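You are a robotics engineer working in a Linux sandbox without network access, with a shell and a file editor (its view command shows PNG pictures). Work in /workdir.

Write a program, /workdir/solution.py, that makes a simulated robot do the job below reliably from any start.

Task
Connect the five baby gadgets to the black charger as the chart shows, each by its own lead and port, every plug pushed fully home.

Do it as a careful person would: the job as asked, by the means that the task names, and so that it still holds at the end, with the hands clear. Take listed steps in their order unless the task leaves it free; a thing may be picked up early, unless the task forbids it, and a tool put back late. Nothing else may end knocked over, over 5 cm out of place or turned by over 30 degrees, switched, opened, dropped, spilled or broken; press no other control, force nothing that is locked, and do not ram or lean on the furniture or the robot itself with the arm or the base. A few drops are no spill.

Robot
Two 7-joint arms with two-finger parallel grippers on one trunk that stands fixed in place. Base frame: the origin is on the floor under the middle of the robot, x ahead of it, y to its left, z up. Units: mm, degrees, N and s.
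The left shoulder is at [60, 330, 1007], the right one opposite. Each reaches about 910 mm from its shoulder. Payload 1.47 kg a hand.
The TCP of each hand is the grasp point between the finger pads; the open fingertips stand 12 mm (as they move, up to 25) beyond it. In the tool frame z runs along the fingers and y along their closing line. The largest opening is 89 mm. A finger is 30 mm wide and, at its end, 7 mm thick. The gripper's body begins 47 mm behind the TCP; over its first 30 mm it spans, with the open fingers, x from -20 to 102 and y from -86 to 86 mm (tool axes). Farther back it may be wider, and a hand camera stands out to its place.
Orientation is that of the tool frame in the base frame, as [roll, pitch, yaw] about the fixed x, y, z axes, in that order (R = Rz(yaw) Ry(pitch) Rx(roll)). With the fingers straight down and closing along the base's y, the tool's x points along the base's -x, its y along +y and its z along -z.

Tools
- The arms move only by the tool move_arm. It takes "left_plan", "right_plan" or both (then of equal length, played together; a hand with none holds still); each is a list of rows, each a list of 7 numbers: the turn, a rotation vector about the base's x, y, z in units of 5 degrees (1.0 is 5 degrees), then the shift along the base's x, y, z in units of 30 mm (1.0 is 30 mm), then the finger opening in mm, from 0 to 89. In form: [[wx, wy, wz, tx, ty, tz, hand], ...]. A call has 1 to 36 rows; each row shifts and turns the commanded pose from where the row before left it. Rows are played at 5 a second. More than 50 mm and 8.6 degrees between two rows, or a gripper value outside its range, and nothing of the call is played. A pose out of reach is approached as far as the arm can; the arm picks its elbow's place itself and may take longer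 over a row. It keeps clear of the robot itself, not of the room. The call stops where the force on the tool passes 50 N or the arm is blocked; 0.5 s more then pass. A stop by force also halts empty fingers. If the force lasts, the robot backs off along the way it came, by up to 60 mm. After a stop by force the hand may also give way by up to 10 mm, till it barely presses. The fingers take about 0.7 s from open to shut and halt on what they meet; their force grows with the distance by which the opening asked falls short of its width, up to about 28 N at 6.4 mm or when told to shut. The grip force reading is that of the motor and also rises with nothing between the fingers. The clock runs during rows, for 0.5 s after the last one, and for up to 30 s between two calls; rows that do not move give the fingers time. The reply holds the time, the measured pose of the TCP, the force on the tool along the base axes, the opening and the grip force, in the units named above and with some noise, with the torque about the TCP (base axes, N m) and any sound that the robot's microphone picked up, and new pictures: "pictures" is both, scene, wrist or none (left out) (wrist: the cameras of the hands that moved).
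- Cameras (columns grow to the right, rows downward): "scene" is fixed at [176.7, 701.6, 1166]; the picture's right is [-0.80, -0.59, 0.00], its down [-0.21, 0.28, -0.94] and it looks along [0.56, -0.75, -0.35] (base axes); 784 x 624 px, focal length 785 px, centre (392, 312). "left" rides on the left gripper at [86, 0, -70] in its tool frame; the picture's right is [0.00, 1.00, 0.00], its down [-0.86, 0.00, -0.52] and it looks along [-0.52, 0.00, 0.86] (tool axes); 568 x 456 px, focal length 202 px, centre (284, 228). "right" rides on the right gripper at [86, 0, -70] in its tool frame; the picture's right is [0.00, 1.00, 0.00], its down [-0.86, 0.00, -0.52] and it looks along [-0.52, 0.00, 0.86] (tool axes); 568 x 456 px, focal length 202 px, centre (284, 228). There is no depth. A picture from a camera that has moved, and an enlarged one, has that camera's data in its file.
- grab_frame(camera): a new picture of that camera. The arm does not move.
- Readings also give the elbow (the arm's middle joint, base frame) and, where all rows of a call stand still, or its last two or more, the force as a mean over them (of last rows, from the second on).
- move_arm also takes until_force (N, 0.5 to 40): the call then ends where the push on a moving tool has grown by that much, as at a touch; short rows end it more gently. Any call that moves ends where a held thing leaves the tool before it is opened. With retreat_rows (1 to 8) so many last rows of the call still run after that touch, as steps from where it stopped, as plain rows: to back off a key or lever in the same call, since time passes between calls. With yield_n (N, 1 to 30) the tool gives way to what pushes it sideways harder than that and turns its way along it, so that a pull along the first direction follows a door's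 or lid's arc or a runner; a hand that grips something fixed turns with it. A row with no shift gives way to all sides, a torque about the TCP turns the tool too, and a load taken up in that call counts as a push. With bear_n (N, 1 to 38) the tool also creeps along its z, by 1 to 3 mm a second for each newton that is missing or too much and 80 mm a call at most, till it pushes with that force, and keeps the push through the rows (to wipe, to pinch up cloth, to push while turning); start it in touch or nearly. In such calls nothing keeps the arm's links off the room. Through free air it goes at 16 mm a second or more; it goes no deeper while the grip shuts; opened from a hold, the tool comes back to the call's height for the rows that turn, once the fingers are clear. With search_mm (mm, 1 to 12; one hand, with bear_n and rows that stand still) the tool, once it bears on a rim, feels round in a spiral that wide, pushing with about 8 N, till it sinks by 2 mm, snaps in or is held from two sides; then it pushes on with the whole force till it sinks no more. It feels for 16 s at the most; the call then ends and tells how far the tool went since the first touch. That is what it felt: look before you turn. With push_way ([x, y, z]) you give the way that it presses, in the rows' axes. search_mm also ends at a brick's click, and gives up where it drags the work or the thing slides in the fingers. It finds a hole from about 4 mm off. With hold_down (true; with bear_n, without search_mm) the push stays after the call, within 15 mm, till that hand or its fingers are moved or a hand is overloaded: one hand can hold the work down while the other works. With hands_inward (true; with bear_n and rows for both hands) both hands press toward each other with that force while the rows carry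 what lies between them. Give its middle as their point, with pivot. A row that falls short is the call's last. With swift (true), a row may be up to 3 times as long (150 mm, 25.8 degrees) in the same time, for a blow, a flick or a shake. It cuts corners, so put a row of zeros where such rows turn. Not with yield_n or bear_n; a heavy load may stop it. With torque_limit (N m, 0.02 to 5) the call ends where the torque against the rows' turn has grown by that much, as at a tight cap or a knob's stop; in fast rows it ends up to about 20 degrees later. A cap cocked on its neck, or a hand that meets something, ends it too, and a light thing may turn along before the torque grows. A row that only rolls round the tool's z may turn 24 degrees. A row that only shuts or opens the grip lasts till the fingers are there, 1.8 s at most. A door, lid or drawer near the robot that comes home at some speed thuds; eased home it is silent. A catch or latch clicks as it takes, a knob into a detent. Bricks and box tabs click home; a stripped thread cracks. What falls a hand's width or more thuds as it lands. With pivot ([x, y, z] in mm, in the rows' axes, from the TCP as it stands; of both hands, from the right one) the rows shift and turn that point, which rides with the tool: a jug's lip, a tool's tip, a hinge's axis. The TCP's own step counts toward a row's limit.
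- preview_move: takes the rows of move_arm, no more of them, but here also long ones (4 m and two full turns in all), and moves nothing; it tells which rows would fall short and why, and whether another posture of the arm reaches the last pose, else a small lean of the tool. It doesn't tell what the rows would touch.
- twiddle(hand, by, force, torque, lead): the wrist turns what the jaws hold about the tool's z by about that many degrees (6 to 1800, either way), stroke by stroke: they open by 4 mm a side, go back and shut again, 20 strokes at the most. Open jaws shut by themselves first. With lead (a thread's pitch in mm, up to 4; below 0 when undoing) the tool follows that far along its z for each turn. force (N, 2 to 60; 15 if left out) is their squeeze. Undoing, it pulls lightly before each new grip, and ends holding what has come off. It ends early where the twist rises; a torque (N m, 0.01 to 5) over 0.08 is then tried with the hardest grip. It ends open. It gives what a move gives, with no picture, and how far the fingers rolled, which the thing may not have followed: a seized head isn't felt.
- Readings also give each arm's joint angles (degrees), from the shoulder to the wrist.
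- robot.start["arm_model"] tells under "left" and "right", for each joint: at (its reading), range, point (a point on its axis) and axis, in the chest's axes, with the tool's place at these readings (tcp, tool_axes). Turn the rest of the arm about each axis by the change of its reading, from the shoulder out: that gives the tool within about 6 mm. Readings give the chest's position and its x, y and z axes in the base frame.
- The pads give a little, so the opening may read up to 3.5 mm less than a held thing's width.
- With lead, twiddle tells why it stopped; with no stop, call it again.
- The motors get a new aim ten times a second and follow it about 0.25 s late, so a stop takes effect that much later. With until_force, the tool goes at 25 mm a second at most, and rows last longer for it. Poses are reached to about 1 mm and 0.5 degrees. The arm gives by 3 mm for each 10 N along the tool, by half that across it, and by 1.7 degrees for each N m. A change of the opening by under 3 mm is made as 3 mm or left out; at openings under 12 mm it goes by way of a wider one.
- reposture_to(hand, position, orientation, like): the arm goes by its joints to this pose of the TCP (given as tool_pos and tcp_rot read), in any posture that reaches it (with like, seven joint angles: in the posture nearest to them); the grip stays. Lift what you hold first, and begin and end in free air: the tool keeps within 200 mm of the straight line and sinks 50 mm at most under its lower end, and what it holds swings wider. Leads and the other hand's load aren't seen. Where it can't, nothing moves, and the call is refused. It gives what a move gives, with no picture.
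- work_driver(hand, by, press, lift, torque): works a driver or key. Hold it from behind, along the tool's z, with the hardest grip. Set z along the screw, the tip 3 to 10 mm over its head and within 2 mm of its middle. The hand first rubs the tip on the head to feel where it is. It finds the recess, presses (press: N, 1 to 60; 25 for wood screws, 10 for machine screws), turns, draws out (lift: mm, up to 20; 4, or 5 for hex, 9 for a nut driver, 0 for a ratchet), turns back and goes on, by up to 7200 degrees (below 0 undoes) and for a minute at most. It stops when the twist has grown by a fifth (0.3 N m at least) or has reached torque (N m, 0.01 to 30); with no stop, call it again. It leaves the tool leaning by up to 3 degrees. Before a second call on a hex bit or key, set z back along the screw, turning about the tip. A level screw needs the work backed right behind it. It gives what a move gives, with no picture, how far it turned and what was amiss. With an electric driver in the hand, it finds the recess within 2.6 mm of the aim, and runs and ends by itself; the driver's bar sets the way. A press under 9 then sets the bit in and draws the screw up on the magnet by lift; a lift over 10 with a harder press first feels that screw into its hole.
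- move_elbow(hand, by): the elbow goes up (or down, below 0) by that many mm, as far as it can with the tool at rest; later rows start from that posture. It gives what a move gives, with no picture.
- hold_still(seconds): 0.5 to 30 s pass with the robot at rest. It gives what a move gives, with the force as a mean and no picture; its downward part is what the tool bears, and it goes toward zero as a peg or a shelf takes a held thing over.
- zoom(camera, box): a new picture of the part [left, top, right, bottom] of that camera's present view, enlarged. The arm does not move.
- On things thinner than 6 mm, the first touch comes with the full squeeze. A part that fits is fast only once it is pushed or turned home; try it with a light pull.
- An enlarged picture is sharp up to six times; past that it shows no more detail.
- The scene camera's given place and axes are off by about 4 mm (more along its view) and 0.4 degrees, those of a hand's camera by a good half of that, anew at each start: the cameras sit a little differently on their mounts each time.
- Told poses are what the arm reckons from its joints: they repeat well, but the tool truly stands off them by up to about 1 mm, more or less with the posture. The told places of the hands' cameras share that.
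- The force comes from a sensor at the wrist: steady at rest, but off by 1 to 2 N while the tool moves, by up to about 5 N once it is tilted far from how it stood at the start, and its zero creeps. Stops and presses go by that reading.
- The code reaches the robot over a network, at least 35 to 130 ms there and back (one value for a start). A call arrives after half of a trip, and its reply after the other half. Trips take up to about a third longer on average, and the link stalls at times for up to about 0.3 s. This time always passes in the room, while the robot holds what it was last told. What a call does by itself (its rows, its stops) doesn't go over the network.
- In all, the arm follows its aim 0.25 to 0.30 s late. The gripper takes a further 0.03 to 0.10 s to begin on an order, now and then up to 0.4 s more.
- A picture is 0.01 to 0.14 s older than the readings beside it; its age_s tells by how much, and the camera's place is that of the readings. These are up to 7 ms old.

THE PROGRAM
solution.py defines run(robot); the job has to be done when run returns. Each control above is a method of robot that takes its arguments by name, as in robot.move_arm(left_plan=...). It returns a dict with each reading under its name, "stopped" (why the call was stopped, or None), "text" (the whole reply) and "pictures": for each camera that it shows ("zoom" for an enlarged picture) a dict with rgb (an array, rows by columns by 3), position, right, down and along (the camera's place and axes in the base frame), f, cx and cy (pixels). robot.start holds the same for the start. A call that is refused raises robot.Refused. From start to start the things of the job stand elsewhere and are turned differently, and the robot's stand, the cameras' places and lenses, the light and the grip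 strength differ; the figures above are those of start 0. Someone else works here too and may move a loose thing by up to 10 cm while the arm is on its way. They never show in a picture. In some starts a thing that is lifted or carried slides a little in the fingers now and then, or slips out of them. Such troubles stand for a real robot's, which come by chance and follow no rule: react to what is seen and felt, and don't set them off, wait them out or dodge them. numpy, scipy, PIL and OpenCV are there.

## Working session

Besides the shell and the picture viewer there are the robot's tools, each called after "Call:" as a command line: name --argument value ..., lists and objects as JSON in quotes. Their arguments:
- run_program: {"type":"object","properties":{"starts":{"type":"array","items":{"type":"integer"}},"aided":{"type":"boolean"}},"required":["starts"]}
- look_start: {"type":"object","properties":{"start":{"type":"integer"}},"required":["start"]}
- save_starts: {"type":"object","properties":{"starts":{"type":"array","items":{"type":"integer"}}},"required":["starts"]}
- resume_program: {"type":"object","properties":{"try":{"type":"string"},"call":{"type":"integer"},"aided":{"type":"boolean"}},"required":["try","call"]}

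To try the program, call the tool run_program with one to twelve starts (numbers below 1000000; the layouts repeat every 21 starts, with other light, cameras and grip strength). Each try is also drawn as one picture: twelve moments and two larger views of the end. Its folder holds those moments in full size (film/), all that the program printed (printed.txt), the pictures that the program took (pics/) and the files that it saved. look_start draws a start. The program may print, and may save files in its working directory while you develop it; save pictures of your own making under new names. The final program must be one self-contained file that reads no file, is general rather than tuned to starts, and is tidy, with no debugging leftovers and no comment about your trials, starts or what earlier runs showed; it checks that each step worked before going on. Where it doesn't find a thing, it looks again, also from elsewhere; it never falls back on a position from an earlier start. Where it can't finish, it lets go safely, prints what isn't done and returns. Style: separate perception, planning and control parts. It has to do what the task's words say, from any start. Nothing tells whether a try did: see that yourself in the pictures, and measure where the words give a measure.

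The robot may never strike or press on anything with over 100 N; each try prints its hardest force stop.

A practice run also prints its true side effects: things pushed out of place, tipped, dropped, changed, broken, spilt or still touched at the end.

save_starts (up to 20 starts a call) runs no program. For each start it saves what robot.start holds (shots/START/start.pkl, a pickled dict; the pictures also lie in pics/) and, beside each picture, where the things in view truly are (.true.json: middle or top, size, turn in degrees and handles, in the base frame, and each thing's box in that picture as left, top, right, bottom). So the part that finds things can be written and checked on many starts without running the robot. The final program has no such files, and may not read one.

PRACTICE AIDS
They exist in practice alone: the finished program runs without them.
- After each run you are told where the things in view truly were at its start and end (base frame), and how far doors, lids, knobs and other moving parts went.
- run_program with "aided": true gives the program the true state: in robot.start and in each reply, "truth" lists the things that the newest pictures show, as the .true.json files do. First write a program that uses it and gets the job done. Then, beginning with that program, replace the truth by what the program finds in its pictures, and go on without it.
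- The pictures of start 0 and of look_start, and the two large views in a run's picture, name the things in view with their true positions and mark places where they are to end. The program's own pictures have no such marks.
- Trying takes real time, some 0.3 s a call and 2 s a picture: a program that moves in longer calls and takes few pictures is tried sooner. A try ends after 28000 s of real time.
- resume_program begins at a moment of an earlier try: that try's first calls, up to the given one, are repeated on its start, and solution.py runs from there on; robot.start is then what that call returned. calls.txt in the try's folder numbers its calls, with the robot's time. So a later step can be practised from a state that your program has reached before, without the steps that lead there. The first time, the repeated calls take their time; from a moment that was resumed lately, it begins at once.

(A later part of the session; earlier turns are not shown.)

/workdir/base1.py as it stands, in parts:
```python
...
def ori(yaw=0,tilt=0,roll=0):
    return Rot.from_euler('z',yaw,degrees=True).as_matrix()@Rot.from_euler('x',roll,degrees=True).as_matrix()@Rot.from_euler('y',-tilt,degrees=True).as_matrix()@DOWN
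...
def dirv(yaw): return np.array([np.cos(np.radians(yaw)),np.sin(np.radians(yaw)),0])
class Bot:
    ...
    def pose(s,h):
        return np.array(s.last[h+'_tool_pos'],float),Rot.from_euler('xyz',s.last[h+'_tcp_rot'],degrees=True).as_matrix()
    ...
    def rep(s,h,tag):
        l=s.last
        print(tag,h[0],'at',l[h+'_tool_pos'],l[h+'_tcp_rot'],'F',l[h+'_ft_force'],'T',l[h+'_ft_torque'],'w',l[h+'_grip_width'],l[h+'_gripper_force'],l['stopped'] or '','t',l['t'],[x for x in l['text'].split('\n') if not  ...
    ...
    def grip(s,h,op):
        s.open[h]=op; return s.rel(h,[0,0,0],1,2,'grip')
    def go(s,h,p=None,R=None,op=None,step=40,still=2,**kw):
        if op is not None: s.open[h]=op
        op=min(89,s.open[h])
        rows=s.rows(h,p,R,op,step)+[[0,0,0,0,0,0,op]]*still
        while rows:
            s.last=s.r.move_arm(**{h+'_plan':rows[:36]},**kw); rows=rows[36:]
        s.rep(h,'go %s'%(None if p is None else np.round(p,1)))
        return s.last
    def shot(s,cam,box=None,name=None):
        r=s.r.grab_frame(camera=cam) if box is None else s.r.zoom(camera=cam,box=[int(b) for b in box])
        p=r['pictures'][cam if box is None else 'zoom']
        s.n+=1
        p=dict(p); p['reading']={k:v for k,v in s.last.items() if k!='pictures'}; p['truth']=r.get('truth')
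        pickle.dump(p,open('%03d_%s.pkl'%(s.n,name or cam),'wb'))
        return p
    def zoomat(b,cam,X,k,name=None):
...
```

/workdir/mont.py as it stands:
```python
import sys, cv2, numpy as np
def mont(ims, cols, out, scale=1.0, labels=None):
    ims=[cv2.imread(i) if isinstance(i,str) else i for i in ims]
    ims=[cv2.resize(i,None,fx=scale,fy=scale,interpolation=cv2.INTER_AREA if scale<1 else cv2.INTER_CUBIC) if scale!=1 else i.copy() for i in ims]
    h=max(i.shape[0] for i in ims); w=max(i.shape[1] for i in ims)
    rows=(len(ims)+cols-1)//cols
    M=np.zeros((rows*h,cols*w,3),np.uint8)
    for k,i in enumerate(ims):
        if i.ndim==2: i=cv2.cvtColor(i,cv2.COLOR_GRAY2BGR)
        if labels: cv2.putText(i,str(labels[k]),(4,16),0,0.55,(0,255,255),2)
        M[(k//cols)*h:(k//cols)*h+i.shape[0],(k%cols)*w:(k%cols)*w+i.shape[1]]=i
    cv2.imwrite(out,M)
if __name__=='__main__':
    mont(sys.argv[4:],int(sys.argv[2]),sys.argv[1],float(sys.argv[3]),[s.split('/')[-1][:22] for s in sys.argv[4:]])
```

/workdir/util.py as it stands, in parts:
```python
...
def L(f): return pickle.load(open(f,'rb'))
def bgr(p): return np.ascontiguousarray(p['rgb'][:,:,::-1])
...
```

View /workdir/v/a.png

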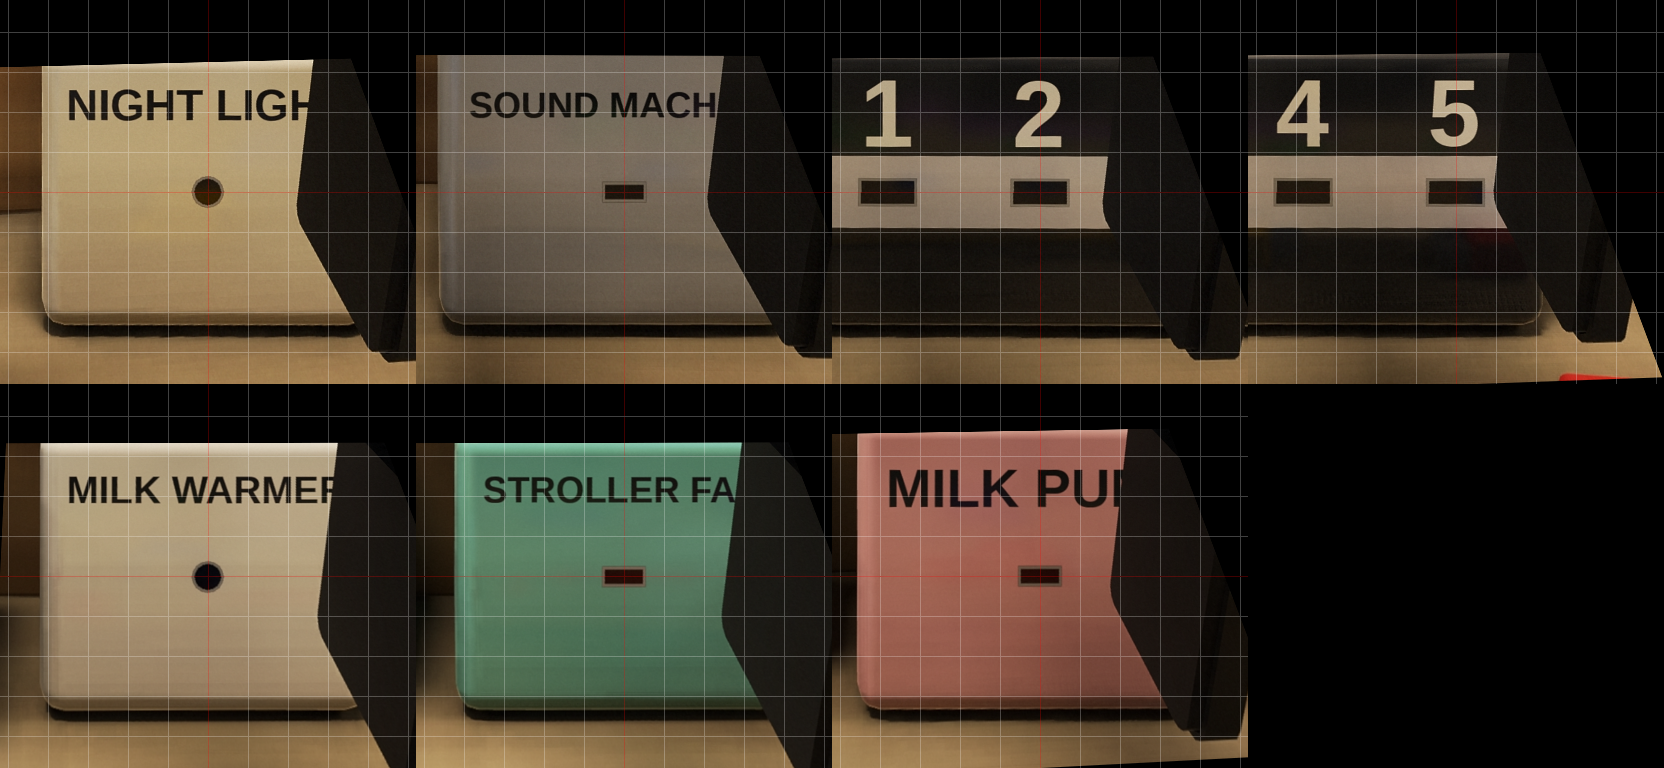

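```bash
cd /workdir; cat base1.py > solution.py; cat >> solution.py <<'E'
def pick(b,h,c,yaw,w,name,tilt=15,back=6):
    c=np.array([*c,746.]); d=dirv(yaw); R=ori(yaw,tilt)
    t=np.radians(tilt)
    low=25*np.cos(t)+15*np.sin(t); fwd=25*np.sin(t)+15*np.cos(t)
    p=c+d*(14-3-fwd); p[2]=740+low+0.7
    b.go(h,p+[0,0,60],R,op=w+12)
    b.go(h,p+[0,0,6],R)
    b.zoomat(h,c,6,name+'pre')
    b.rel(h,[0,0,-10],5,0,until_force=3)
    b.rel(h,[0,0,0],1,2)
    b.go(h,p,R)
    b.grip(h,0)
    b.zoomat(h,c,6,name+'grip')
    q,Q=b.pose(h)
    rel=Q.T@(c-q)
    b.rel(h,[0,0,50],3)
    b.zoomat(h,c+[0,0,50],6,name+'lift')
    return rel
def insert(b,h,rel,S,yaw,tip,name,tilt=15):
    d=dirv(yaw); R=ori(yaw,tilt); S=np.array(S)
    p=S-d*(14+tip)-R@rel
    b.go(h,p-d*30+[0,0,20],R,step=20)
    b.shot('scene')
    b.go(h,p-d*4,R)
    b.zoomat(h,S,6,name+'front'); b.zoomat('scene',S,6,name+'sfront')
    for i in range(12):
        r=b.rel(h,d*2,1,3,'push')
        if np.linalg.norm(r[h+'_ft_force'])>30: break
    b.zoomat(h,S,6,name+'in'); b.zoomat('scene',S,6,name+'sin')
def run(robot):
    b=Bot(robot)
    h='left'
    rel=pick(b,h,(596,329),101,14,'Sb')
    insert(b,h,rel,[732,361.8,778.5],-6.75,10,'Sb')
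    b.grip(h,28)
    b.zoomat('scene',[732,361.8,778.5],6,'rel')
    b.rel(h,[-10,0,80],3)
    b.shot('scene')
    rel=pick(b,h,(575,207),97,18,'Lg')
    insert(b,h,rel,[721.3,84.1,778.5],-3,9,'Lg')
    b.grip(h,30)
    b.rel(h,[-10,0,80],3)
    b.shot('scene'); b.shot(h)
E
```

```text
(no output)
```

Call:
run_program --starts '[0]' --aided true

```text
start 0: the program ran to its end; ended at 82 s after 66 calls; force stops 0; side effects: none; picture: runs/006_start0/film.png
truly, at the start (base frame, mm): yellow lead middle [674.0, 219.0, 743.0]; large yellow plug middle [679.0, 71.0, 746.0], turned -178.0 degrees; small yellow plug middle [669.0, 365.0, 746.0], turned 2.0 degrees; blue lead middle [623.0, 118.0, 743.0]; large blue plug middle [644.0, -93.0, 746.0], turned -173.0 degrees; small blue plug middle [596.0, 329.0, 746.0], turned 11.0 degrees; green lead middle [573.0, -4.0, 744.0]; large green plug middle [575.0, 207.0, 746.0], turned 7.0 degrees; small green plug middle [550.0, -214.0, 746.0], turned 174.0 degrees; red lead middle [655.0, -162.0, 743.0]; large red plug middle [679.0, -17.0, 746.0], turned -9.0 degrees; small red plug middle [631.0, -308.0, 746.0], turned 171.0 degrees; purple lead middle [562.0, -75.0, 743.0]; large purple plug middle [559.0, 148.0, 746.0], turned 1.0 degrees; small purple plug middle [566.0, -296.0, 746.0], turned 180.0 degrees; sound machine middle [759.0, 249.0, 781.0], turned -88.0 degrees
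truly, at the end (base frame, mm): yellow lead middle [674.0, 219.0, 743.0]; large yellow plug middle [679.0, 71.0, 746.0], turned -178.0 degrees; small yellow plug middle [669.0, 365.0, 746.0], turned 2.0 degrees; blue lead middle [618.0, 227.0, 751.0]; large blue plug middle [627.0, 23.0, 746.0], turned -168.0 degrees; small blue plug middle [720.0, 362.0, 778.0], turned -94.0 degrees; green lead middle [586.0, -43.0, 753.0]; large green plug middle [717.0, 83.0, 778.0], turned -91.0 degrees; small green plug middle [549.0, -242.0, 746.0], turned -180.0 degrees; red lead middle [655.0, -162.0, 743.0]; large red plug middle [679.0, -17.0, 746.0], turned -9.0 degrees; small red plug middle [631.0, -308.0, 746.0], turned 171.0 degrees; purple lead middle [563.0, -75.0, 743.0]; large purple plug middle [559.0, 148.0, 746.0], turned 1.0 degrees; small purple plug middle [566.0, -296.0, 746.0], turned 180.0 degrees; five-port charger middle [775.0, 82.0, 777.0], turned -91.0 degrees
 (left hand): the force on the tool changed by as much as was asked; the commanded pose now lies on the row's line, as far along as the tool got"]
rel l at [576.4, 197.6, 770.8] [-180.0, 15.1, -83.0] F [-0.4, 0.3, 1.0] T [-0.03, -0.04, 0.01] w 30.7 0.0  t 49.1 
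go [576.2 197.1 768.7] l at [576.4, 197.5, 770.4] [-179.8, 15.2, -82.9] F [-0.8, 1.1, 3.9] T [0.01, -0.06, 0.04] w 30.7 0.1  t 50.4 
grip l at [576.3, 197.5, 768.4] [179.7, 14.9, -83.0] F [-0.1, -0.2, 0.3] T [-0.02, -0.01, 0.02] w 17.9 28.4  t 51.8 
rel l at [576.4, 197.0, 818.4] [179.7, 14.9, -83.0] F [-0.1, 0.1, 0.1] T [-0.03, -0.02, 0.0] w 17.9 27.7  t 53.7 
go [658.8  87.4 820.9] l at [658.2, 88.0, 821.1] [-179.6, 15.0, 177.3] F [-0.2, -0.1, -0.1] T [0.0, -0.04, 0.0] w 17.9 28.6  t 57.5 
go [684.7  86.  800.9] l at [684.6, 86.2, 800.5] [179.9, 14.7, 176.8] F [0.0, 0.3, -0.1] T [-0.06, -0.01, -0.02] w 17.9 28.1  t 59.0 
push l at [686.2, 86.2, 800.7] [-180.0, 14.7, 176.8] F [-0.1, -0.1, 0.0] T [-0.01, -0.02, 0.0] w 17.9 27.9  t 60.9 
push l at [688.2, 85.6, 800.3] [-180.0, 14.6, 176.7] F [-0.1, -0.1, -1.5] T [-0.03, 0.04, -0.01] w 17.9 28.1  t 62.4 
push l at [689.6, 86.0, 800.2] [180.0, 14.5, 176.7] F [-2.6, -0.4, -2.4] T [-0.03, 0.11, -0.02] w 17.9 27.9  t 63.9 
push l at [691.1, 85.8, 800.3] [179.9, 14.7, 176.8] F [-4.6, 0.5, -1.4] T [-0.01, 0.11, 0.0] w 17.9 28.1  t 65.4 
push l at [692.9, 85.5, 800.1] [179.9, 14.6, 176.8] F [-6.0, 0.7, -0.8] T [0.01, 0.1, 0.01] w 17.9 27.8  t 66.9 
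push l at [694.6, 85.4, 800.3] [179.9, 14.6, 176.8] F [-5.8, 0.5, -0.6] T [-0.02, 0.13, 0.0] w 17.9 27.8  t 68.4 
push l at [695.8, 85.2, 800.0] [179.9, 14.6, 176.8] F [-7.3, 0.8, 0.0] T [-0.02, 0.11, 0.0] w 17.9 27.5  t 69.9 
push l at [699.9, 86.1, 800.2] [179.9, 14.7, 176.9] F [-3.5, 0.6, -1.8] T [-0.01, 0.1, 0.01] w 17.9 28.1  t 71.3 
push l at [702.0, 85.7, 800.2] [179.9, 14.7, 176.8] F [-3.3, 0.0, -2.2] T [-0.01, 0.11, 0.0] w 17.9 27.8  t 72.8 
push l at [703.8, 85.3, 800.2] [179.9, 14.7, 176.8] F [-3.9, 0.2, -1.6] T [-0.01, 0.14, 0.0] w 17.9 27.6  t 74.3 
push l at [705.2, 85.0, 800.0] [-180.0, 14.7, 176.8] F [-4.3, 0.2, -1.8] T [-0.05, 0.1, -0.01] w 17.9 27.6  t 75.8 
push l at [707.2, 84.1, 800.2] [-179.9, 14.7, 176.7] F [-4.5, -0.9, -1.8] T [-0.05, 0.11, -0.03] w 17.9 28.2  t 77.3 
grip l at [707.2, 84.1, 800.2] [-179.9, 14.6, 176.7] F [0.0, 0.0, -0.2] T [-0.02, -0.02, 0.0] w 30.1 0.1  t 79.9 
rel l at [698.9, 84.9, 880.9] [179.8, 15.0, 176.6] F [0.1, 0.0, -0.1] T [-0.02, 0.0, -0.01] w 30.1 0.0  t 81.6
```

```bash
cd /workdir; head -28 runs/006_start0/printed.txt | cut -c1-230; python3 -c "
from util import *
fs=sorted(glob.glob('runs/006_start0/*.pkl'))
sel=[f for f in fs if any(k in f for k in ['Sbpre','Sbgrip','Sblift','Sbfront','Sbsfront','Sbin','Lgfront','Lgin'])]+[fs[-2]]
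mont([cv2.resize(bgr(L(f)),(568,456)) for f in sel],3,'v/a.png',1,[f[-16:] for f in sel])
"
```

```text
go [597.9 319.2 828.7] l at [598.0, 319.0, 828.0] [179.9, 14.9, -79.2] F [0.0, 0.0, -0.1] T [-0.01, 0.0, 0.0] w 25.9 0.0  t 3.7 
go [597.9 319.2 774.7] l at [598.3, 319.1, 775.6] [179.9, 15.3, -78.7] F [-0.2, 0.0, 0.2] T [0.0, -0.05, 0.0] w 25.9 0.2  t 5.2 
rel l at [598.7, 319.0, 768.1] [179.9, 15.3, -78.7] F [-0.2, 0.0, 0.5] T [0.0, -0.04, -0.01] w 25.9 0.0 stopped in row 5 (left hand): the force on the tool changed by as much as was asked; the commanded pose now lies on the row's 
rel l at [598.7, 319.0, 768.1] [179.9, 15.3, -78.7] F [-0.1, -0.2, 0.4] T [-0.01, -0.02, 0.0] w 25.9 0.0  t 8.3 
go [597.9 319.2 768.7] l at [597.3, 319.4, 768.6] [-179.9, 14.8, -79.2] F [0.2, 0.0, 0.3] T [-0.01, 0.02, 0.01] w 25.9 0.0  t 9.6 
grip l at [597.4, 319.4, 768.5] [-179.9, 14.8, -79.2] F [-0.1, 0.1, 0.0] T [-0.03, -0.02, 0.0] w 14.1 28.4  t 11.1 
rel l at [597.8, 319.1, 818.9] [-179.9, 14.8, -79.2] F [-0.1, -0.1, -0.4] T [0.01, 0.0, -0.01] w 14.1 28.1  t 13.0 
go [668.7 369.7 821. ] l at [669.1, 369.2, 820.5] [-179.8, 15.2, 173.4] F [0.2, 0.1, -0.4] T [-0.04, 0.01, -0.01] w 14.1 27.7  t 17.0 
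go [694.5 366.6 801. ] l at [694.0, 367.1, 800.4] [179.8, 14.9, 173.3] F [0.3, 0.0, -0.3] T [-0.01, 0.02, 0.0] w 14.1 28.2  t 18.5 
push l at [696.5, 367.0, 800.5] [179.8, 14.9, 173.3] F [0.2, -0.1, -0.5] T [-0.02, 0.01, 0.0] w 14.1 27.6  t 20.3 
push l at [698.3, 366.7, 800.4] [179.8, 14.9, 173.3] F [-0.1, 0.3, -0.1] T [-0.06, -0.03, -0.01] w 14.1 28.1  t 21.8 
push l at [699.9, 366.5, 800.6] [179.8, 14.9, 173.3] F [-0.2, 0.2, -0.1] T [-0.05, -0.04, -0.01] w 14.1 27.7  t 23.2 
push l at [702.6, 366.5, 800.1] [179.8, 14.7, 173.3] F [-2.3, 0.2, -0.8] T [-0.06, 0.05, -0.02] w 14.1 28.2  t 24.8 
push l at [703.4, 365.8, 800.2] [179.8, 14.7, 173.3] F [-3.3, -0.2, -0.6] T [-0.03, 0.07, -0.02] w 14.1 28.0  t 26.2 
push l at [705.1, 364.9, 800.4] [179.8, 14.6, 173.2] F [-4.8, -0.9, -0.2] T [-0.03, 0.08, -0.05] w 14.1 27.4  t 27.7 
push l at [706.8, 364.6, 800.3] [179.9, 14.6, 173.2] F [-5.1, -1.0, 0.5] T [-0.05, 0.06, -0.05] w 14.1 27.9  t 29.2 
push l at [708.7, 363.6, 800.3] [179.9, 14.6, 173.2] F [-5.3, -1.2, 0.7] T [-0.07, 0.09, -0.03] w 14.1 27.9  t 30.7 
push l at [708.9, 363.6, 800.4] [179.9, 14.4, 173.2] F [-11.6, -0.8, 2.9] T [-0.08, 0.16, -0.05] w 14.1 27.8  t 32.2 
push l at [709.8, 364.0, 800.2] [-179.9, 14.3, 173.1] F [-15.5, -0.5, 4.0] T [-0.06, 0.19, -0.03] w 14.1 27.8  t 33.7 
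push l at [709.9, 364.0, 800.3] [-179.9, 14.1, 173.1] F [-18.8, -0.1, 5.5] T [-0.09, 0.23, -0.05] w 14.1 27.7  t 35.2 
push l at [710.6, 363.9, 800.5] [-179.9, 13.9, 173.1] F [-22.1, 0.1, 6.9] T [-0.08, 0.27, -0.04] w 14.1 28.3  t 36.7 
grip l at [711.0, 363.8, 800.0] [-179.9, 13.8, 173.2] F [-0.3, 0.2, 0.2] T [-0.04, -0.04, -0.01] w 28.0 0.0  t 38.9 
rel l at [708.4, 364.6, 880.4] [179.8, 14.9, 173.1] F [-0.2, 0.2, 0.0] T [-0.05, -0.03, 0.0] w 28.0 0.0  t 40.7 
go [576.2 197.1 828.7] l at [575.8, 196.4, 828.8] [-179.8, 15.0, -83.0] F [0.0, 0.0, 0.5] T [-0.03, -0.02, 0.01] w 30.7 0.1  t 44.6 
go [576.2 197.1 774.7] l at [575.9, 197.9, 774.9] [179.9, 15.2, -83.0] F [-0.1, 0.1, 0.2] T [-0.03, -0.02, -0.01] w 30.7 0.0  t 46.1 
rel l at [576.4, 197.6, 770.8] [-180.0, 15.1, -83.0] F [-0.4, 0.3, 0.9] T [-0.02, -0.02, 0.01] w 30.7 0.1 stopped in row 5 (left hand): the force on the tool changed by as much as was asked; the commanded pose now lies on the row'
rel l at [576.4, 197.6, 770.8] [-180.0, 15.1, -83.0] F [-0.4, 0.3, 1.0] T [-0.03, -0.04, 0.01] w 30.7 0.0  t 49.1 
go [576.2 197.1 768.7] l at [576.4, 197.5, 770.4] [-179.8, 15.2, -82.9] F [-0.8, 1.1, 3.9] T [0.01, -0.06, 0.04] w 30.7 0.1  t 50.4 
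```

View /workdir/v/a.png

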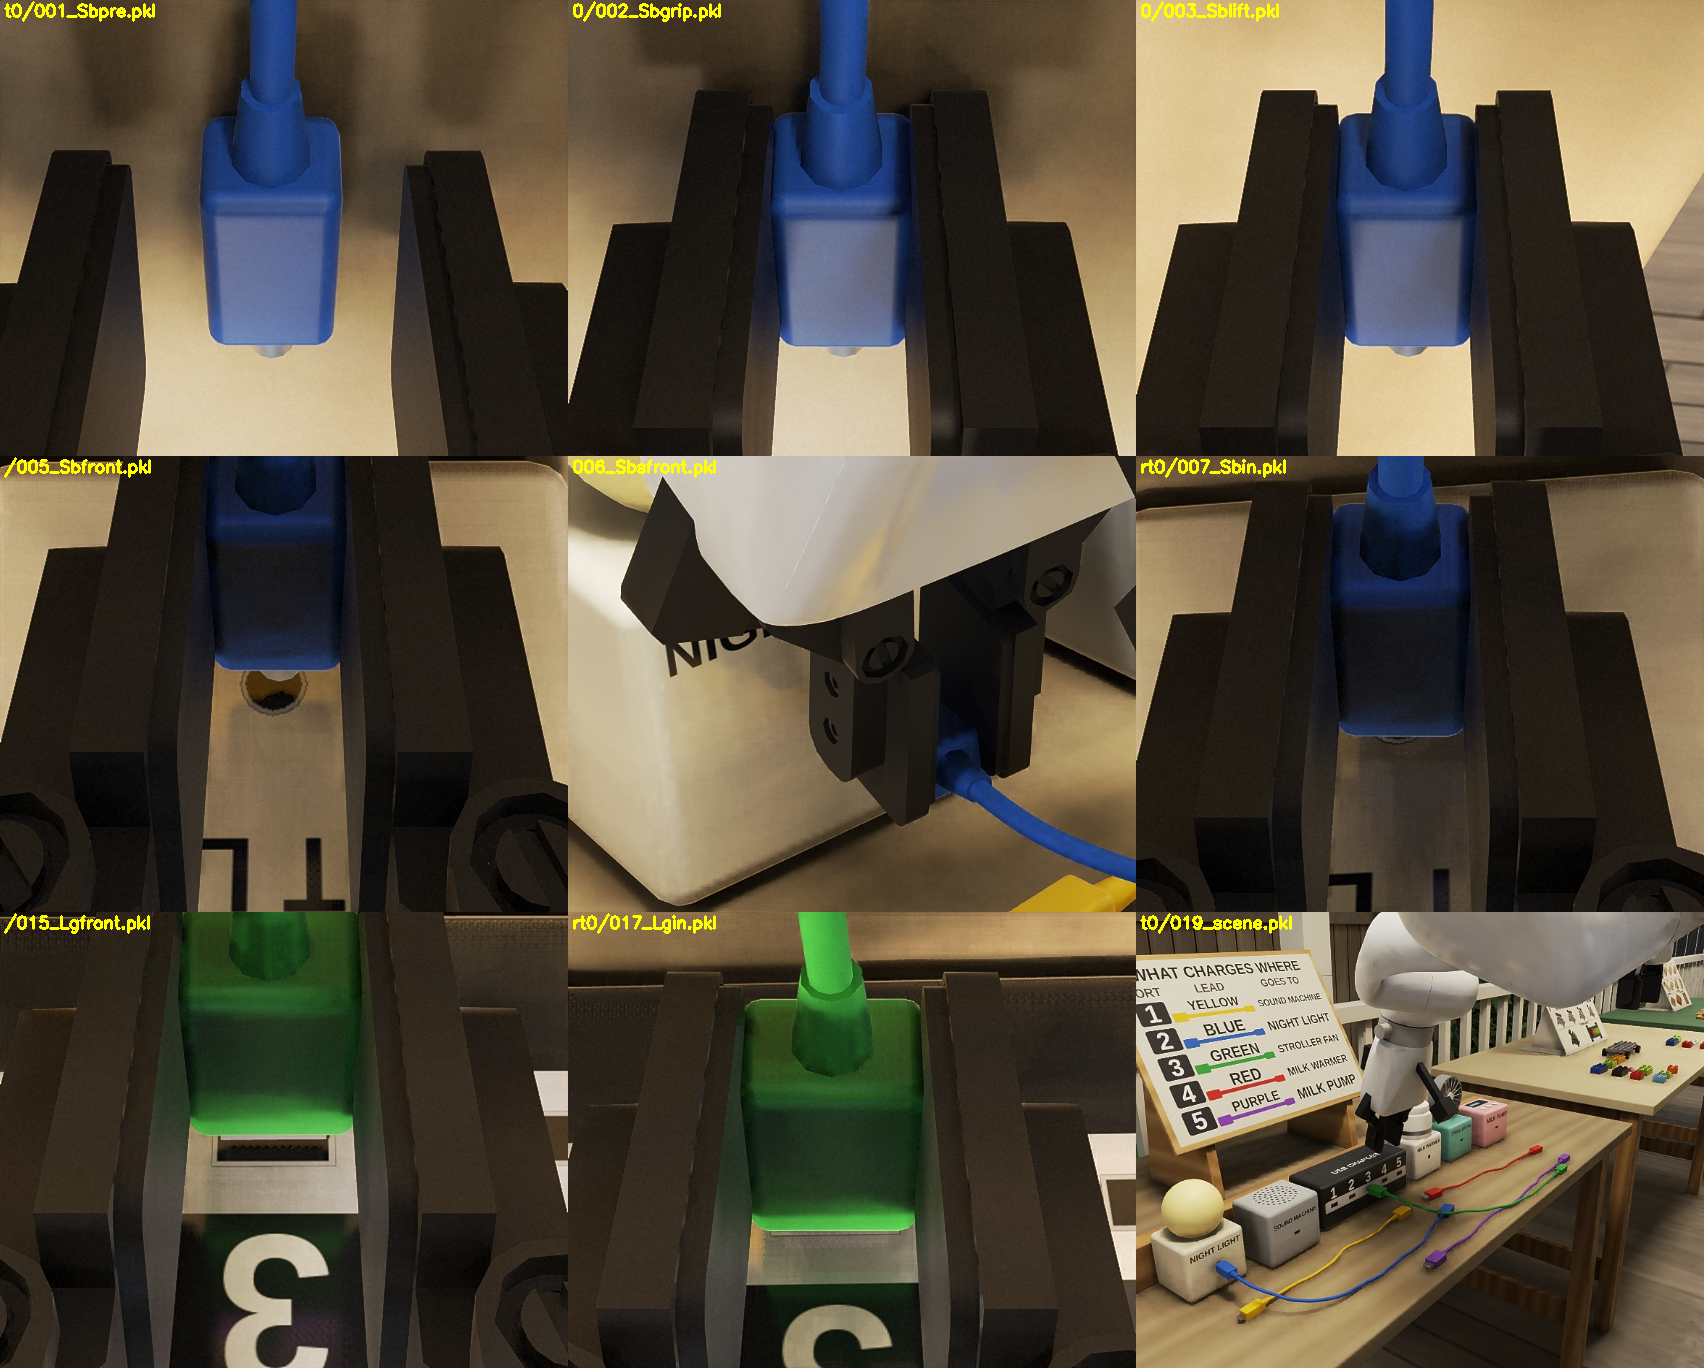

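```bash
cd /workdir; tail -9 runs/006_start0/calls.txt; cat base1.py > solution.py; cat >> solution.py <<'E'
def run(robot):
    b=Bot(robot); h='left'; b.open[h]=0
    b.last=robot.hold_still(seconds=0.5); b.rep(h,'start')
    d=dirv(-2)
    for i in range(22):
        r=b.rel(h,d*1.5,1,2,'push')
        if np.linalg.norm(r[h+'_ft_force'])>42: break
    b.zoomat(h,[740,84,778],6,'in')
    b.rel(h,-d*8,3,2)
    b.grip(h,30)
    b.rel(h,[-10,0,120],4)
    for y in (84,362):
        b.go(h,[735,y,940],ori(0,0),op=89)
        b.go(h,[700,y,935],ori(-90 if y<0 else 90,0),op=89)
        b.go(h,[725,y+86,935],ori(90,0),op=89)
        b.zoomat(h,[737,y,778],6,'top')
        b.go(h,[660,y,935],ori(0,0),op=89)
E
```

```text
58 74.3 s move_arm
59 75.8 s move_arm
60 77.3 s move_arm
61 77.4 s zoom
62 77.6 s zoom
63 79.9 s move_arm
64 81.6 s move_arm
65 81.8 s grab_frame
66 81.9 s grab_frame
```

Call:
resume_program --try "006_start0" --call 62 --aided true

```text
start 0: the program ran to its end; ended at 130 s after 33 calls; force stops 0; side effects: none; picture: runs/007_start0/film.png
truly, at the start (base frame, mm): yellow lead middle [674.0, 219.0, 743.0]; large yellow plug middle [679.0, 71.0, 746.0], turned -178.0 degrees; small yellow plug middle [669.0, 365.0, 746.0], turned 2.0 degrees; blue lead middle [623.0, 118.0, 743.0]; large blue plug middle [644.0, -93.0, 746.0], turned -173.0 degrees; small blue plug middle [596.0, 329.0, 746.0], turned 11.0 degrees; green lead middle [573.0, -4.0, 744.0]; large green plug middle [575.0, 207.0, 746.0], turned 7.0 degrees; small green plug middle [550.0, -214.0, 746.0], turned 174.0 degrees; red lead middle [655.0, -162.0, 743.0]; large red plug middle [679.0, -17.0, 746.0], turned -9.0 degrees; small red plug middle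 [631.0, -308.0, 746.0], turned 171.0 degrees; purple lead middle [562.0, -75.0, 743.0]; large purple plug middle [559.0, 148.0, 746.0], turned 1.0 degrees; small purple plug middle [566.0, -296.0, 746.0], turned 180.0 degrees; sound machine middle [759.0, 249.0, 781.0], turned -88.0 degrees
truly, at the end (base frame, mm): yellow lead middle [674.0, 219.0, 743.0]; large yellow plug middle [679.0, 71.0, 746.0], turned -178.0 degrees; small yellow plug middle [669.0, 365.0, 746.0], turned 2.0 degrees; blue lead middle [618.0, 227.0, 751.0]; large blue plug middle [627.0, 23.0, 746.0], turned -168.0 degrees; small blue plug middle [720.0, 362.0, 778.0], turned -94.0 degrees; green lead middle [587.0, -41.0, 752.0]; large green plug middle [721.0, 79.0, 777.0], turned -92.0 degrees; small green plug middle [548.0, -240.0, 746.0], turned -179.0 degrees; red lead middle [655.0, -162.0, 743.0]; large red plug middle [679.0, -17.0, 746.0], turned -9.0 degrees; small red plug middle [631.0, -308.0, 746.0], turned 171.0 degrees; purple lead middle [563.0, -75.0, 743.0]; large purple plug middle [559.0, 148.0, 746.0], turned 1.0 degrees; small purple plug middle [566.0, -296.0, 746.0], turned 180.0 degrees; night light middle [777.0, 360.0, 809.0], turned -90.0 degrees
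.9 27.7  t 89.1 
push l at [714.3, 83.2, 800.4] [179.7, 14.1, 177.0] F [-20.9, 3.8, 3.8] T [0.07, 0.22, 0.26] w 17.9 27.7  t 90.4 
push l at [714.4, 83.1, 800.5] [179.7, 13.9, 177.1] F [-24.6, 4.9, 4.9] T [0.1, 0.25, 0.31] w 17.9 27.7  t 91.7 
push l at [714.5, 83.0, 800.5] [179.6, 13.7, 177.1] F [-28.3, 6.2, 6.2] T [0.1, 0.29, 0.35] w 17.9 28.0  t 93.0 
push l at [714.6, 82.9, 800.4] [179.5, 13.6, 177.1] F [-32.6, 7.6, 8.5] T [0.16, 0.34, 0.4] w 17.9 27.4  t 94.2 
push l at [715.1, 83.0, 800.2] [179.5, 13.4, 177.1] F [-33.5, 7.3, 7.4] T [0.15, 0.36, 0.42] w 18.4 28.0  t 95.5 
push l at [715.6, 82.9, 800.1] [179.5, 13.1, 177.2] F [-36.5, 8.0, 8.7] T [0.15, 0.46, 0.46] w 18.4 27.5  t 96.8 
push l at [718.4, 81.0, 799.4] [179.7, 12.9, 177.2] F [-30.3, 4.4, 5.8] T [0.05, 0.77, 0.44] w 17.9 28.0  t 98.1 
push l at [718.3, 79.7, 799.1] [179.8, 12.8, 177.1] F [-34.5, 4.9, 7.3] T [0.08, 0.68, 0.4] w 17.9 28.2  t 99.4 
push l at [718.4, 79.7, 799.1] [179.7, 12.8, 177.1] F [-39.0, 6.8, 8.4] T [0.09, 0.62, 0.44] w 17.9 28.0  t 100.7 
push l at [718.5, 79.6, 799.1] [179.5, 12.7, 177.1] F [-42.6, 8.2, 9.6] T [0.13, 0.64, 0.5] w 17.9 27.5  t 102.0 
rel l at [718.1, 79.8, 798.9] [179.9, 13.4, 177.0] F [-21.6, 1.3, 3.3] T [0.04, 0.6, 0.31] w 17.9 27.2  t 103.8 
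grip l at [717.9, 79.7, 799.2] [180.0, 13.3, 177.1] F [-1.9, -0.9, 0.5] T [-0.06, -0.01, -0.01] w 30.1 0.0  t 106.1 
rel l at [717.2, 83.0, 920.8] [179.8, 15.1, 177.0] F [0.1, 0.2, -0.1] T [-0.05, 0.0, 0.0] w 30.1 0.1  t 108.0 
go [735  84 940] l at [731.0, 83.8, 936.8] [180.0, 3.4, 179.1] F [0.2, 0.3, 0.1] T [-0.03, 0.02, 0.01] w 88.8 0.0  t 109.3 
go [700  84 935] l at [699.6, 84.6, 935.1] [179.9, -0.2, -90.0] F [-0.3, 0.1, 0.0] T [-0.03, -0.05, 0.01] w 88.8 0.0  t 112.8 
go [725 170 935] l at [725.3, 169.8, 934.7] [-180.0, -0.1, -89.9] F [0.0, 0.0, 0.0] T [0.0, -0.01, 0.0] w 88.8 0.2  t 114.5 
go [660  84 935] l at [660.3, 83.2, 934.8] [-179.8, 0.5, 179.9] F [0.2, 0.1, 0.4] T [-0.02, 0.01, 0.0] w 88.8 0.1  t 118.1 
go [735 362 940] l at [734.0, 362.6, 940.0] [-179.9, -0.2, 179.8] F [0.0, 0.3, 0.3] T [-0.05, -0.02, 0.0] w 88.8 0.1  t 120.8 
go [700 362 935] l at [700.6, 361.4, 935.1] [179.8, 0.0, -89.9] F [0.1, 0.1, 0.0] T [-0.01, 0.0, -0.01] w 88.8 0.2  t 124.3 
go [725 448 935] l at [725.3, 448.1, 935.6] [179.8, -0.1, -89.9] F [-0.2, -0.1, 0.1] T [0.01, -0.04, 0.0] w 88.8 0.0  t 126.0 
go [660 362 935] l at [660.7, 361.3, 934.2] [-179.9, 0.0, 179.9] F [0.0, 0.2, 0.1] T [-0.02, -0.01, 0.0] w 88.8 0.0  t 129.6
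```

```bash
cd /workdir; head -12 runs/007_start0/printed.txt | cut -c1-200; python3 -c "
from util import *
fs=sorted(glob.glob('runs/007_start0/*.pkl'))
mont([cv2.resize(bgr(L(f)),(568,456)) for f in fs],3,'v/a.png',1,[f[-16:] for f in fs])
"
```

```text
start l at [707.2, 84.2, 800.1] [-179.9, 14.7, 176.7] F [-4.5, -0.8, -2.0] T [-0.05, 0.1, -0.03] w 17.9 27.3  t 78.7 
push l at [708.7, 83.8, 800.2] [-179.9, 14.7, 176.7] F [-4.4, -1.4, -2.1] T [-0.03, 0.1, -0.03] w 17.9 27.5  t 80.0 
push l at [709.6, 83.8, 800.1] [-180.0, 14.6, 176.7] F [-5.9, -0.5, -1.2] T [-0.05, 0.1, -0.03] w 17.9 28.2  t 81.3 
push l at [709.6, 83.8, 800.1] [-180.0, 14.5, 176.7] F [-7.7, 0.1, -0.8] T [-0.03, 0.11, -0.01] w 17.9 28.6  t 82.6 
push l at [710.3, 83.5, 800.3] [179.9, 14.4, 176.8] F [-10.9, 1.1, 0.4] T [0.04, 0.18, 0.03] w 17.9 27.8  t 83.9 
push l at [712.6, 83.6, 800.4] [179.9, 14.4, 176.8] F [-9.1, 1.4, -0.2] T [-0.03, 0.19, 0.01] w 17.9 27.8  t 85.2 
push l at [714.1, 83.5, 800.2] [179.9, 14.5, 176.8] F [-9.1, 1.2, -0.1] T [-0.01, 0.15, 0.02] w 17.9 28.2  t 86.5 ['heard: snap']
push l at [714.6, 83.4, 800.3] [179.8, 14.3, 176.9] F [-14.7, 2.7, 1.9] T [0.04, 0.16, 0.12] w 17.9 28.1  t 87.8 
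push l at [714.6, 83.3, 800.3] [179.8, 14.2, 176.9] F [-15.7, 2.9, 2.0] T [0.07, 0.16, 0.16] w 17.9 27.7  t 89.1 
push l at [714.3, 83.2, 800.4] [179.7, 14.1, 177.0] F [-20.9, 3.8, 3.8] T [0.07, 0.22, 0.26] w 17.9 27.7  t 90.4 
push l at [714.4, 83.1, 800.5] [179.7, 13.9, 177.1] F [-24.6, 4.9, 4.9] T [0.1, 0.25, 0.31] w 17.9 27.7  t 91.7 
push l at [714.5, 83.0, 800.5] [179.6, 13.7, 177.1] F [-28.3, 6.2, 6.2] T [0.1, 0.29, 0.35] w 17.9 28.0  t 93.0 
```

View /workdir/v/a.png

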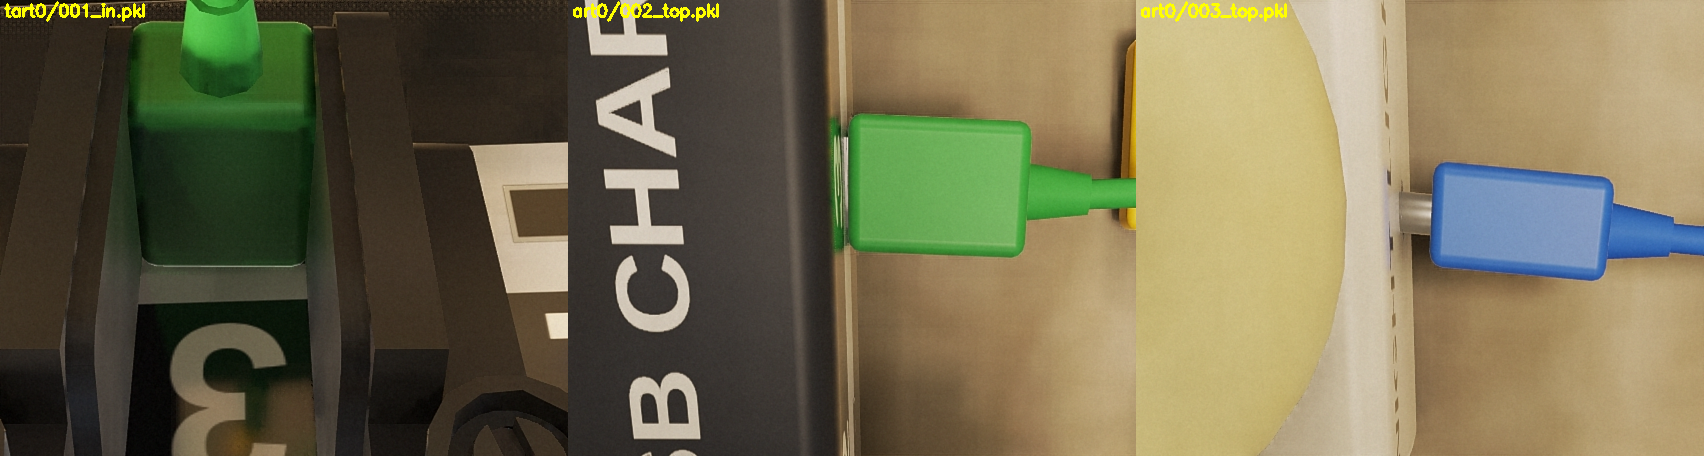

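```bash
cd /workdir; cat > kin.py <<'E'
import numpy as np, pickle
from scipy.spatial.transform import Rotation as Rot
from scipy.optimize import least_squares
from base1 import ori
M=pickle.load(open('shots/0/start.pkl','rb'))['arm_model']
def rod(a,t):
    K=np.array([[0,-a[2],a[1]],[a[2],0,-a[0]],[-a[1],a[0],0]])
    return np.eye(3)+np.sin(t)*K+(1-np.cos(t))*K@K
def fk(h,q):
    m=M[h]; R=np.eye(3); t=np.zeros(3); pts=[]
    for i in range(7):
        a=np.array(m['axis'][i]); a/=np.linalg.norm(a); p=np.array(m['point'][i])
        pts.append(R@p+t+[0,0,1007])
        Ri=rod(a,np.radians(q[i]-m['at'][i])); t=t+R@(p-Ri@p); R=R@Ri
    return R@np.array(m['tcp'])+t+[0,0,1007],R@np.array(m['tool_axes']).T,pts
def ik(h,p,R,q0,w=0.01):
    lo,hi=np.array(M[h]['range']).T
    def f(q):
        a,A,_=fk(h,q)
        return np.r_[a-p,np.degrees(Rot.from_matrix(A@R.T).as_rotvec())*4,w*(q-q0)]
    s=least_squares(f,np.clip(q0,lo+.1,hi-.1),bounds=(lo,hi))
    return s.x,np.linalg.norm(s.fun[:6])
if __name__=='__main__':
    print(fk('left',[13.9, 32.8, -7.0, 98.7, 5.1, 48.9, -175.3])[:2])
    for tilt in (15,25):
      for p in ([714,160,800],[714,72,800],[664,215,800],[664,110,800],[664,72,800]):
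        q,e=ik('left',np.array(p),ori(0,tilt),np.array([20,30,0,95,0,40,170.]))
        print(tilt,p,q.round(),round(e,1),fk('left',q)[2][3].round())
E
python3 kin.py
```

```text
(array([640.50011738, 249.23078041, 810.70141252]), array([[-9.99998324e-01, -9.17303563e-04, -1.59050771e-03],
       [-9.16219342e-04,  9.99999353e-01, -6.88567188e-04],
       [ 1.59114830e-03, -6.87098790e-04, -9.99998508e-01]]))
15 [714, 160, 800] [ 45.  49. -38.  88.  37.  40. 175.] 0.0 [ 259.  176. 1166.]
15 [714, 72, 800] [ 61.  68. -62.  76.  62.  56. 175.] 0.0 [ 237.  107. 1094.]
15 [664, 215, 800] [ 38.  35. -28. 107.  26.  28. 175.] 0.0 [ 239.  222. 1219.]
15 [664, 110, 800] [ 61.  49. -48.  97.  45.  39. 175.] 0.0 [ 213.  135. 1172.]
15 [664, 72, 800] [ 68.  57. -57.  92.  55.  47. 175.] 0.0 [ 200.  104. 1141.]
25 [714, 160, 800] [ 45.  45. -32.  99.  35.  21. 175.] 0.0 [ 248.  182. 1183.]
25 [714, 72, 800] [ 63.  60. -52.  87.  55.  34. 175.] 0.0 [ 219.  109. 1126.]
25 [664, 215, 800] [ 36.  33. -23. 116.  25.  11. 175.] 0.0 [ 232.  230. 1228.]
25 [664, 110, 800] [ 61.  45. -42. 106.  44.  21. 175.] 0.0 [ 203.  142. 1188.]
25 [664, 72, 800] [ 69.  52. -50. 101.  52.  27. 175.] 0.0 [ 187.  109. 1161.]
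```

```bash
cd /workdir; cat base1.py > solution.py; cat >> solution.py <<'E'
def run(robot):
    b=Bot(robot); t0=time.time()
    b.go('right',[400,-450,1000],ori(0),op=89)
    h='left'
    b.go(h,[560,150,900],ori(120,15),op=30)
    b.go(h,[600,100,850],ori(240,15),op=30)
    b.go(h,[670,70,830],ori(270,15),op=30); print(b.last['left_joint angles'],b.last['left_elbow'])
    for p in ([714,160,800],[714,72,800],[714,0,800],[714,-100,800]):
        rows=b.rows(h,p,ori(0,15),30)
        r=robot.preview_move(left_plan=rows); print(p,{k:v for k,v in r.items() if k!='truth'})
    print('T',time.time()-t0,b.last['t'])
    for p in ([650,160,830],[680,160,800],[680,72,800],[680,30,800],[680,300,800],[680,420,800]):
        b.go(h,p,ori(0,15)); print(b.last['left_joint angles'],b.last['left_elbow'])
        if p[1]==72: b.shot('scene')
    print('T',time.time()-t0,b.last['t'])
    b.go(h,[600,0,830],ori(270,15)); print(b.last['left_joint angles'],b.last['left_elbow'])
    b.go(h,[600,-200,800],ori(270,15)); print(b.last['left_joint angles'],b.last['left_elbow'])
    b.go(h,[620,100,830],ori(300,15)); print(b.last['left_joint angles'],b.last['left_elbow'])
    b.go(h,[680,72,800],ori(0,15)); print(b.last['left_joint angles'],b.last['left_elbow'])
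    print('T',time.time()-t0,b.last['t'])
    b.last=robot.hold_still(seconds=10)
    print('T',time.time()-t0,b.last['t'])
E
```

```text
(no output)
```

Call:
run_program --starts '[0]'

```text
start 0: the program ran to its end; ended at 48 s after 20 calls; force stops 0; side effects: none; picture: runs/008_start0/film.png
truly, at the start (base frame, mm): yellow lead middle [674.0, 219.0, 743.0]; large yellow plug middle [679.0, 71.0, 746.0], turned -178.0 degrees; small yellow plug middle [669.0, 365.0, 746.0], turned 2.0 degrees; blue lead middle [623.0, 118.0, 743.0]; large blue plug middle [644.0, -93.0, 746.0], turned -173.0 degrees; small blue plug middle [596.0, 329.0, 746.0], turned 11.0 degrees; green lead middle [573.0, -4.0, 744.0]; large green plug middle [575.0, 207.0, 746.0], turned 7.0 degrees; small green plug middle [550.0, -214.0, 746.0], turned 174.0 degrees; red lead middle [655.0, -162.0, 743.0]; large red plug middle [679.0, -17.0, 746.0], turned -9.0 degrees; small red plug middle [631.0, -308.0, 746.0], turned 171.0 degrees; purple lead middle [562.0, -75.0, 743.0]; large purple plug middle [559.0, 148.0, 746.0], turned 1.0 degrees; small purple plug middle [566.0, -296.0, 746.0], turned 180.0 degrees; sound machine middle [759.0, 249.0, 781.0], turned -88.0 degrees
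truly, at the end (base frame, mm): yellow lead middle [674.0, 219.0, 743.0]; large yellow plug middle [679.0, 71.0, 746.0], turned -178.0 degrees; small yellow plug middle [669.0, 365.0, 746.0], turned 2.0 degrees; blue lead middle [623.0, 118.0, 743.0]; large blue plug middle [644.0, -93.0, 746.0], turned -173.0 degrees; small blue plug middle [596.0, 329.0, 746.0], turned 11.0 degrees; green lead middle [573.0, -4.0, 744.0]; large green plug middle [575.0, 207.0, 746.0], turned 7.0 degrees; small green plug middle [550.0, -214.0, 746.0], turned 174.0 degrees; red lead middle [655.0, -162.0, 743.0]; large red plug middle [679.0, -17.0, 746.0], turned -9.0 degrees; small red plug middle [631.0, -308.0, 746.0], turned 171.0 degrees; purple lead middle [562.0, -75.0, 743.0]; large purple plug middle [559.0, 148.0, 746.0], turned 1.0 degrees; small purple plug middle [566.0, -296.0, 746.0], turned 180.0 degrees; five-port charger middle [760.0, 82.0, 777.0], turned -93.0 degrees
er); short by 4.0 mm and 2.0 degrees; no clear posture reaches the last pose from here; it does with the tool turned by [0.0, -30.0, 0.0] degrees about the base axes)', 'left hand would fall short': 'row 10, 11, 12 (row 10: joint 7 at its end (1 is at the shoulder); short by 4.0 mm and 2.0 degrees; no clear posture reaches the last pose from here; it does with the tool turned by [0.0, -30.0, 0.0] degrees about the base axes)', 'pictures': {}}
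T 39.873828411102295 13.2
go [650 160 830] l at [649.4, 160.3, 830.2] [-179.9, 14.7, -179.8] F [-0.1, 0.0, -0.3] T [-0.03, -0.03, -0.01] w 30.1 0.0  t 17.4 
[63.9, 43.4, -54.3, 104.4, 46.5, 40.9, 168.6] [197.1, 148.0, 1199.0]
go [680 160 800] l at [680.6, 159.8, 799.2] [179.7, 14.9, 179.6] F [0.0, 0.1, -0.1] T [-0.03, 0.0, -0.02] w 30.1 0.0  t 18.9 
[57.1, 50.2, -49.6, 96.7, 48.9, 40.6, 167.5] [228.0, 144.1, 1168.0]
go [680  72 800] l at [679.6, 71.6, 800.4] [179.9, 15.0, -179.8] F [0.2, -0.1, 0.3] T [-0.02, 0.04, -0.01] w 30.1 0.0  t 20.6 
[65.5, 60.0, -57.4, 87.0, 55.4, 49.0, 175.5] [210.9, 105.1, 1129.0]
go [680  30 800] l at [680.2, 30.1, 799.8] [-179.6, 15.2, -179.8] F [0.1, 0.0, -0.1] T [-0.02, 0.0, 0.0] w 30.1 0.1  t 22.3 
[71.6, 75.2, -74.3, 79.9, 73.9, 62.6, 175.4] [198.0, 74.1, 1068.0]
go [680 300 800] l at [679.9, 301.4, 800.2] [-180.0, 14.9, -180.0] F [0.2, 0.2, -0.2] T [-0.06, 0.01, -0.02] w 30.1 0.1  t 24.8 
[59.1, 68.1, -75.0, 100.7, 80.1, 60.4, 140.6] [246.1, 118.0, 1103.1]
go [680 420 800] l at [680.0, 419.4, 799.5] [-180.0, 14.8, -180.0] F [0.0, -0.1, -0.3] T [0.01, -0.02, 0.0] w 30.1 0.0  t 26.4 
[45.9, 67.6, -74.2, 99.0, 81.3, 62.2, 128.6] [289.0, 167.0, 1105.9]
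T 77.00839281082153 26.4
go [600   0 830] l at [599.5, 0.6, 829.9] [179.8, 15.0, 90.1] F [0.1, -0.1, 0.2] T [0.03, 0.0, -0.01] w 30.1 0.0  t 30.0 
[72.9, 58.3, -66.7, 89.4, 71.6, 72.1, 81.3] [181.8, 95.0, 1143.0]
go [ 600 -200  800] l at [599.8, -200.5, 799.5] [179.8, 15.0, 89.8] F [0.0, 0.2, 0.1] T [-0.04, -0.01, 0.01] w 30.1 0.0  t 32.2 
[59.5, 77.9, -59.5, 39.5, 72.4, 74.8, 112.7] [246.9, 101.0, 1043.0]
go [620 100 830] l at [620.5, 100.9, 830.0] [-179.8, 15.0, 119.8] F [0.0, 0.2, 0.2] T [-0.03, -0.01, -0.01] w 30.1 0.0  t 34.9 
[73.3, 56.4, -71.0, 101.0, 74.1, 65.5, 97.8] [179.8, 102.1, 1155.2]
go [680  72 800] l at [679.4, 72.0, 799.6] [179.7, 15.1, -179.9] F [-0.3, 0.0, -0.1] T [-0.01, -0.06, 0.0] w 30.1 0.0  t 37.6 
[71.6, 73.2, -73.9, 85.6, 73.8, 61.0, 170.1] [198.2, 76.0, 1078.0]
T 108.90216517448425 37.6
T 135.76551389694214 48.3
```

```bash
cd /workdir; head -12 runs/008_start0/printed.txt
```

```text
go [ 400 -450 1000] r at [399.7, -450.4, 1000.0] [-180.0, 0.1, 180.0] F [0.1, -0.1, -0.2] T [0.02, 0.02, 0.01] w 88.8 0.1  t 2.7 
go [560 150 900] l at [559.5, 150.0, 900.5] [180.0, 15.1, -60.0] F [0.2, -0.3, 0.2] T [0.03, 0.02, 0.0] w 30.1 0.0  t 7.0 
go [600 100 850] l at [599.1, 100.6, 849.8] [-179.8, 14.6, 60.1] F [0.1, 0.1, 0.1] T [0.01, 0.0, 0.01] w 30.1 0.1  t 11.3 
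go [670  70 830] l at [670.2, 70.1, 829.6] [179.9, 15.7, 89.9] F [0.0, -0.1, -0.5] T [-0.02, -0.01, -0.01] w 30.1 0.0  t 13.2 
[38.5, 46.2, -28.4, 79.3, 41.4, 59.8, 86.7] [265.9, 198.0, 1176.0]
[714, 160, 800] {'stopped': None, 'text': 'every row is in reach', 'every row is in reach': '', 'pictures': {}}
[714, 72, 800] {'stopped': None, 'text': 'every row is in reach', 'every row is in reach': '', 'pictures': {}}
[714, 0, 800] {'stopped': None, 'text': 'left hand would fall short: row 12 (row 12: joint 7 at its end (1 is at the shoulder); short by 5.0 mm and 6.0 degrees; another posture of the arm reaches the last pose)', 'left hand would fall short': 'row 12 (row 12: joint 7 at its end (1 is at the shoulder); short by 5.0 mm and 6.0 degrees; another posture of the arm reaches the last pose)', 'pictures': {}}
[714, -100, 800] {'stopped': None, 'text': 'left hand would fall short: row 10, 11, 12 (row 10: joint 7 at its end (1 is at the shoulder); short by 4.0 mm and 2.0 degrees; no clear posture reaches the last pose from here; it does with the tool turned by [0.0, -30.0, 0.0] degrees about the base axes)', 'left hand would fall short': 'row 10, 11, 12 (row 10: joint 7 at its end (1 is at the shoulder); short by 4.0 mm and 2.0 degrees; no clear posture reaches the last pose from here; it does with the tool turned by [0.0, -30.0, 0.0] degrees about the base axes)', 'pictures': {}}
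T 39.873828411102295 13.2
go [650 160 830] l at [649.4, 160.3, 830.2] [-179.9, 14.7, -179.8] F [-0.1, 0.0, -0.3] T [-0.03, -0.03, -0.01] w 30.1 0.0  t 17.4 
[63.9, 43.4, -54.3, 104.4, 46.5, 40.9, 168.6] [197.1, 148.0, 1199.0]
```

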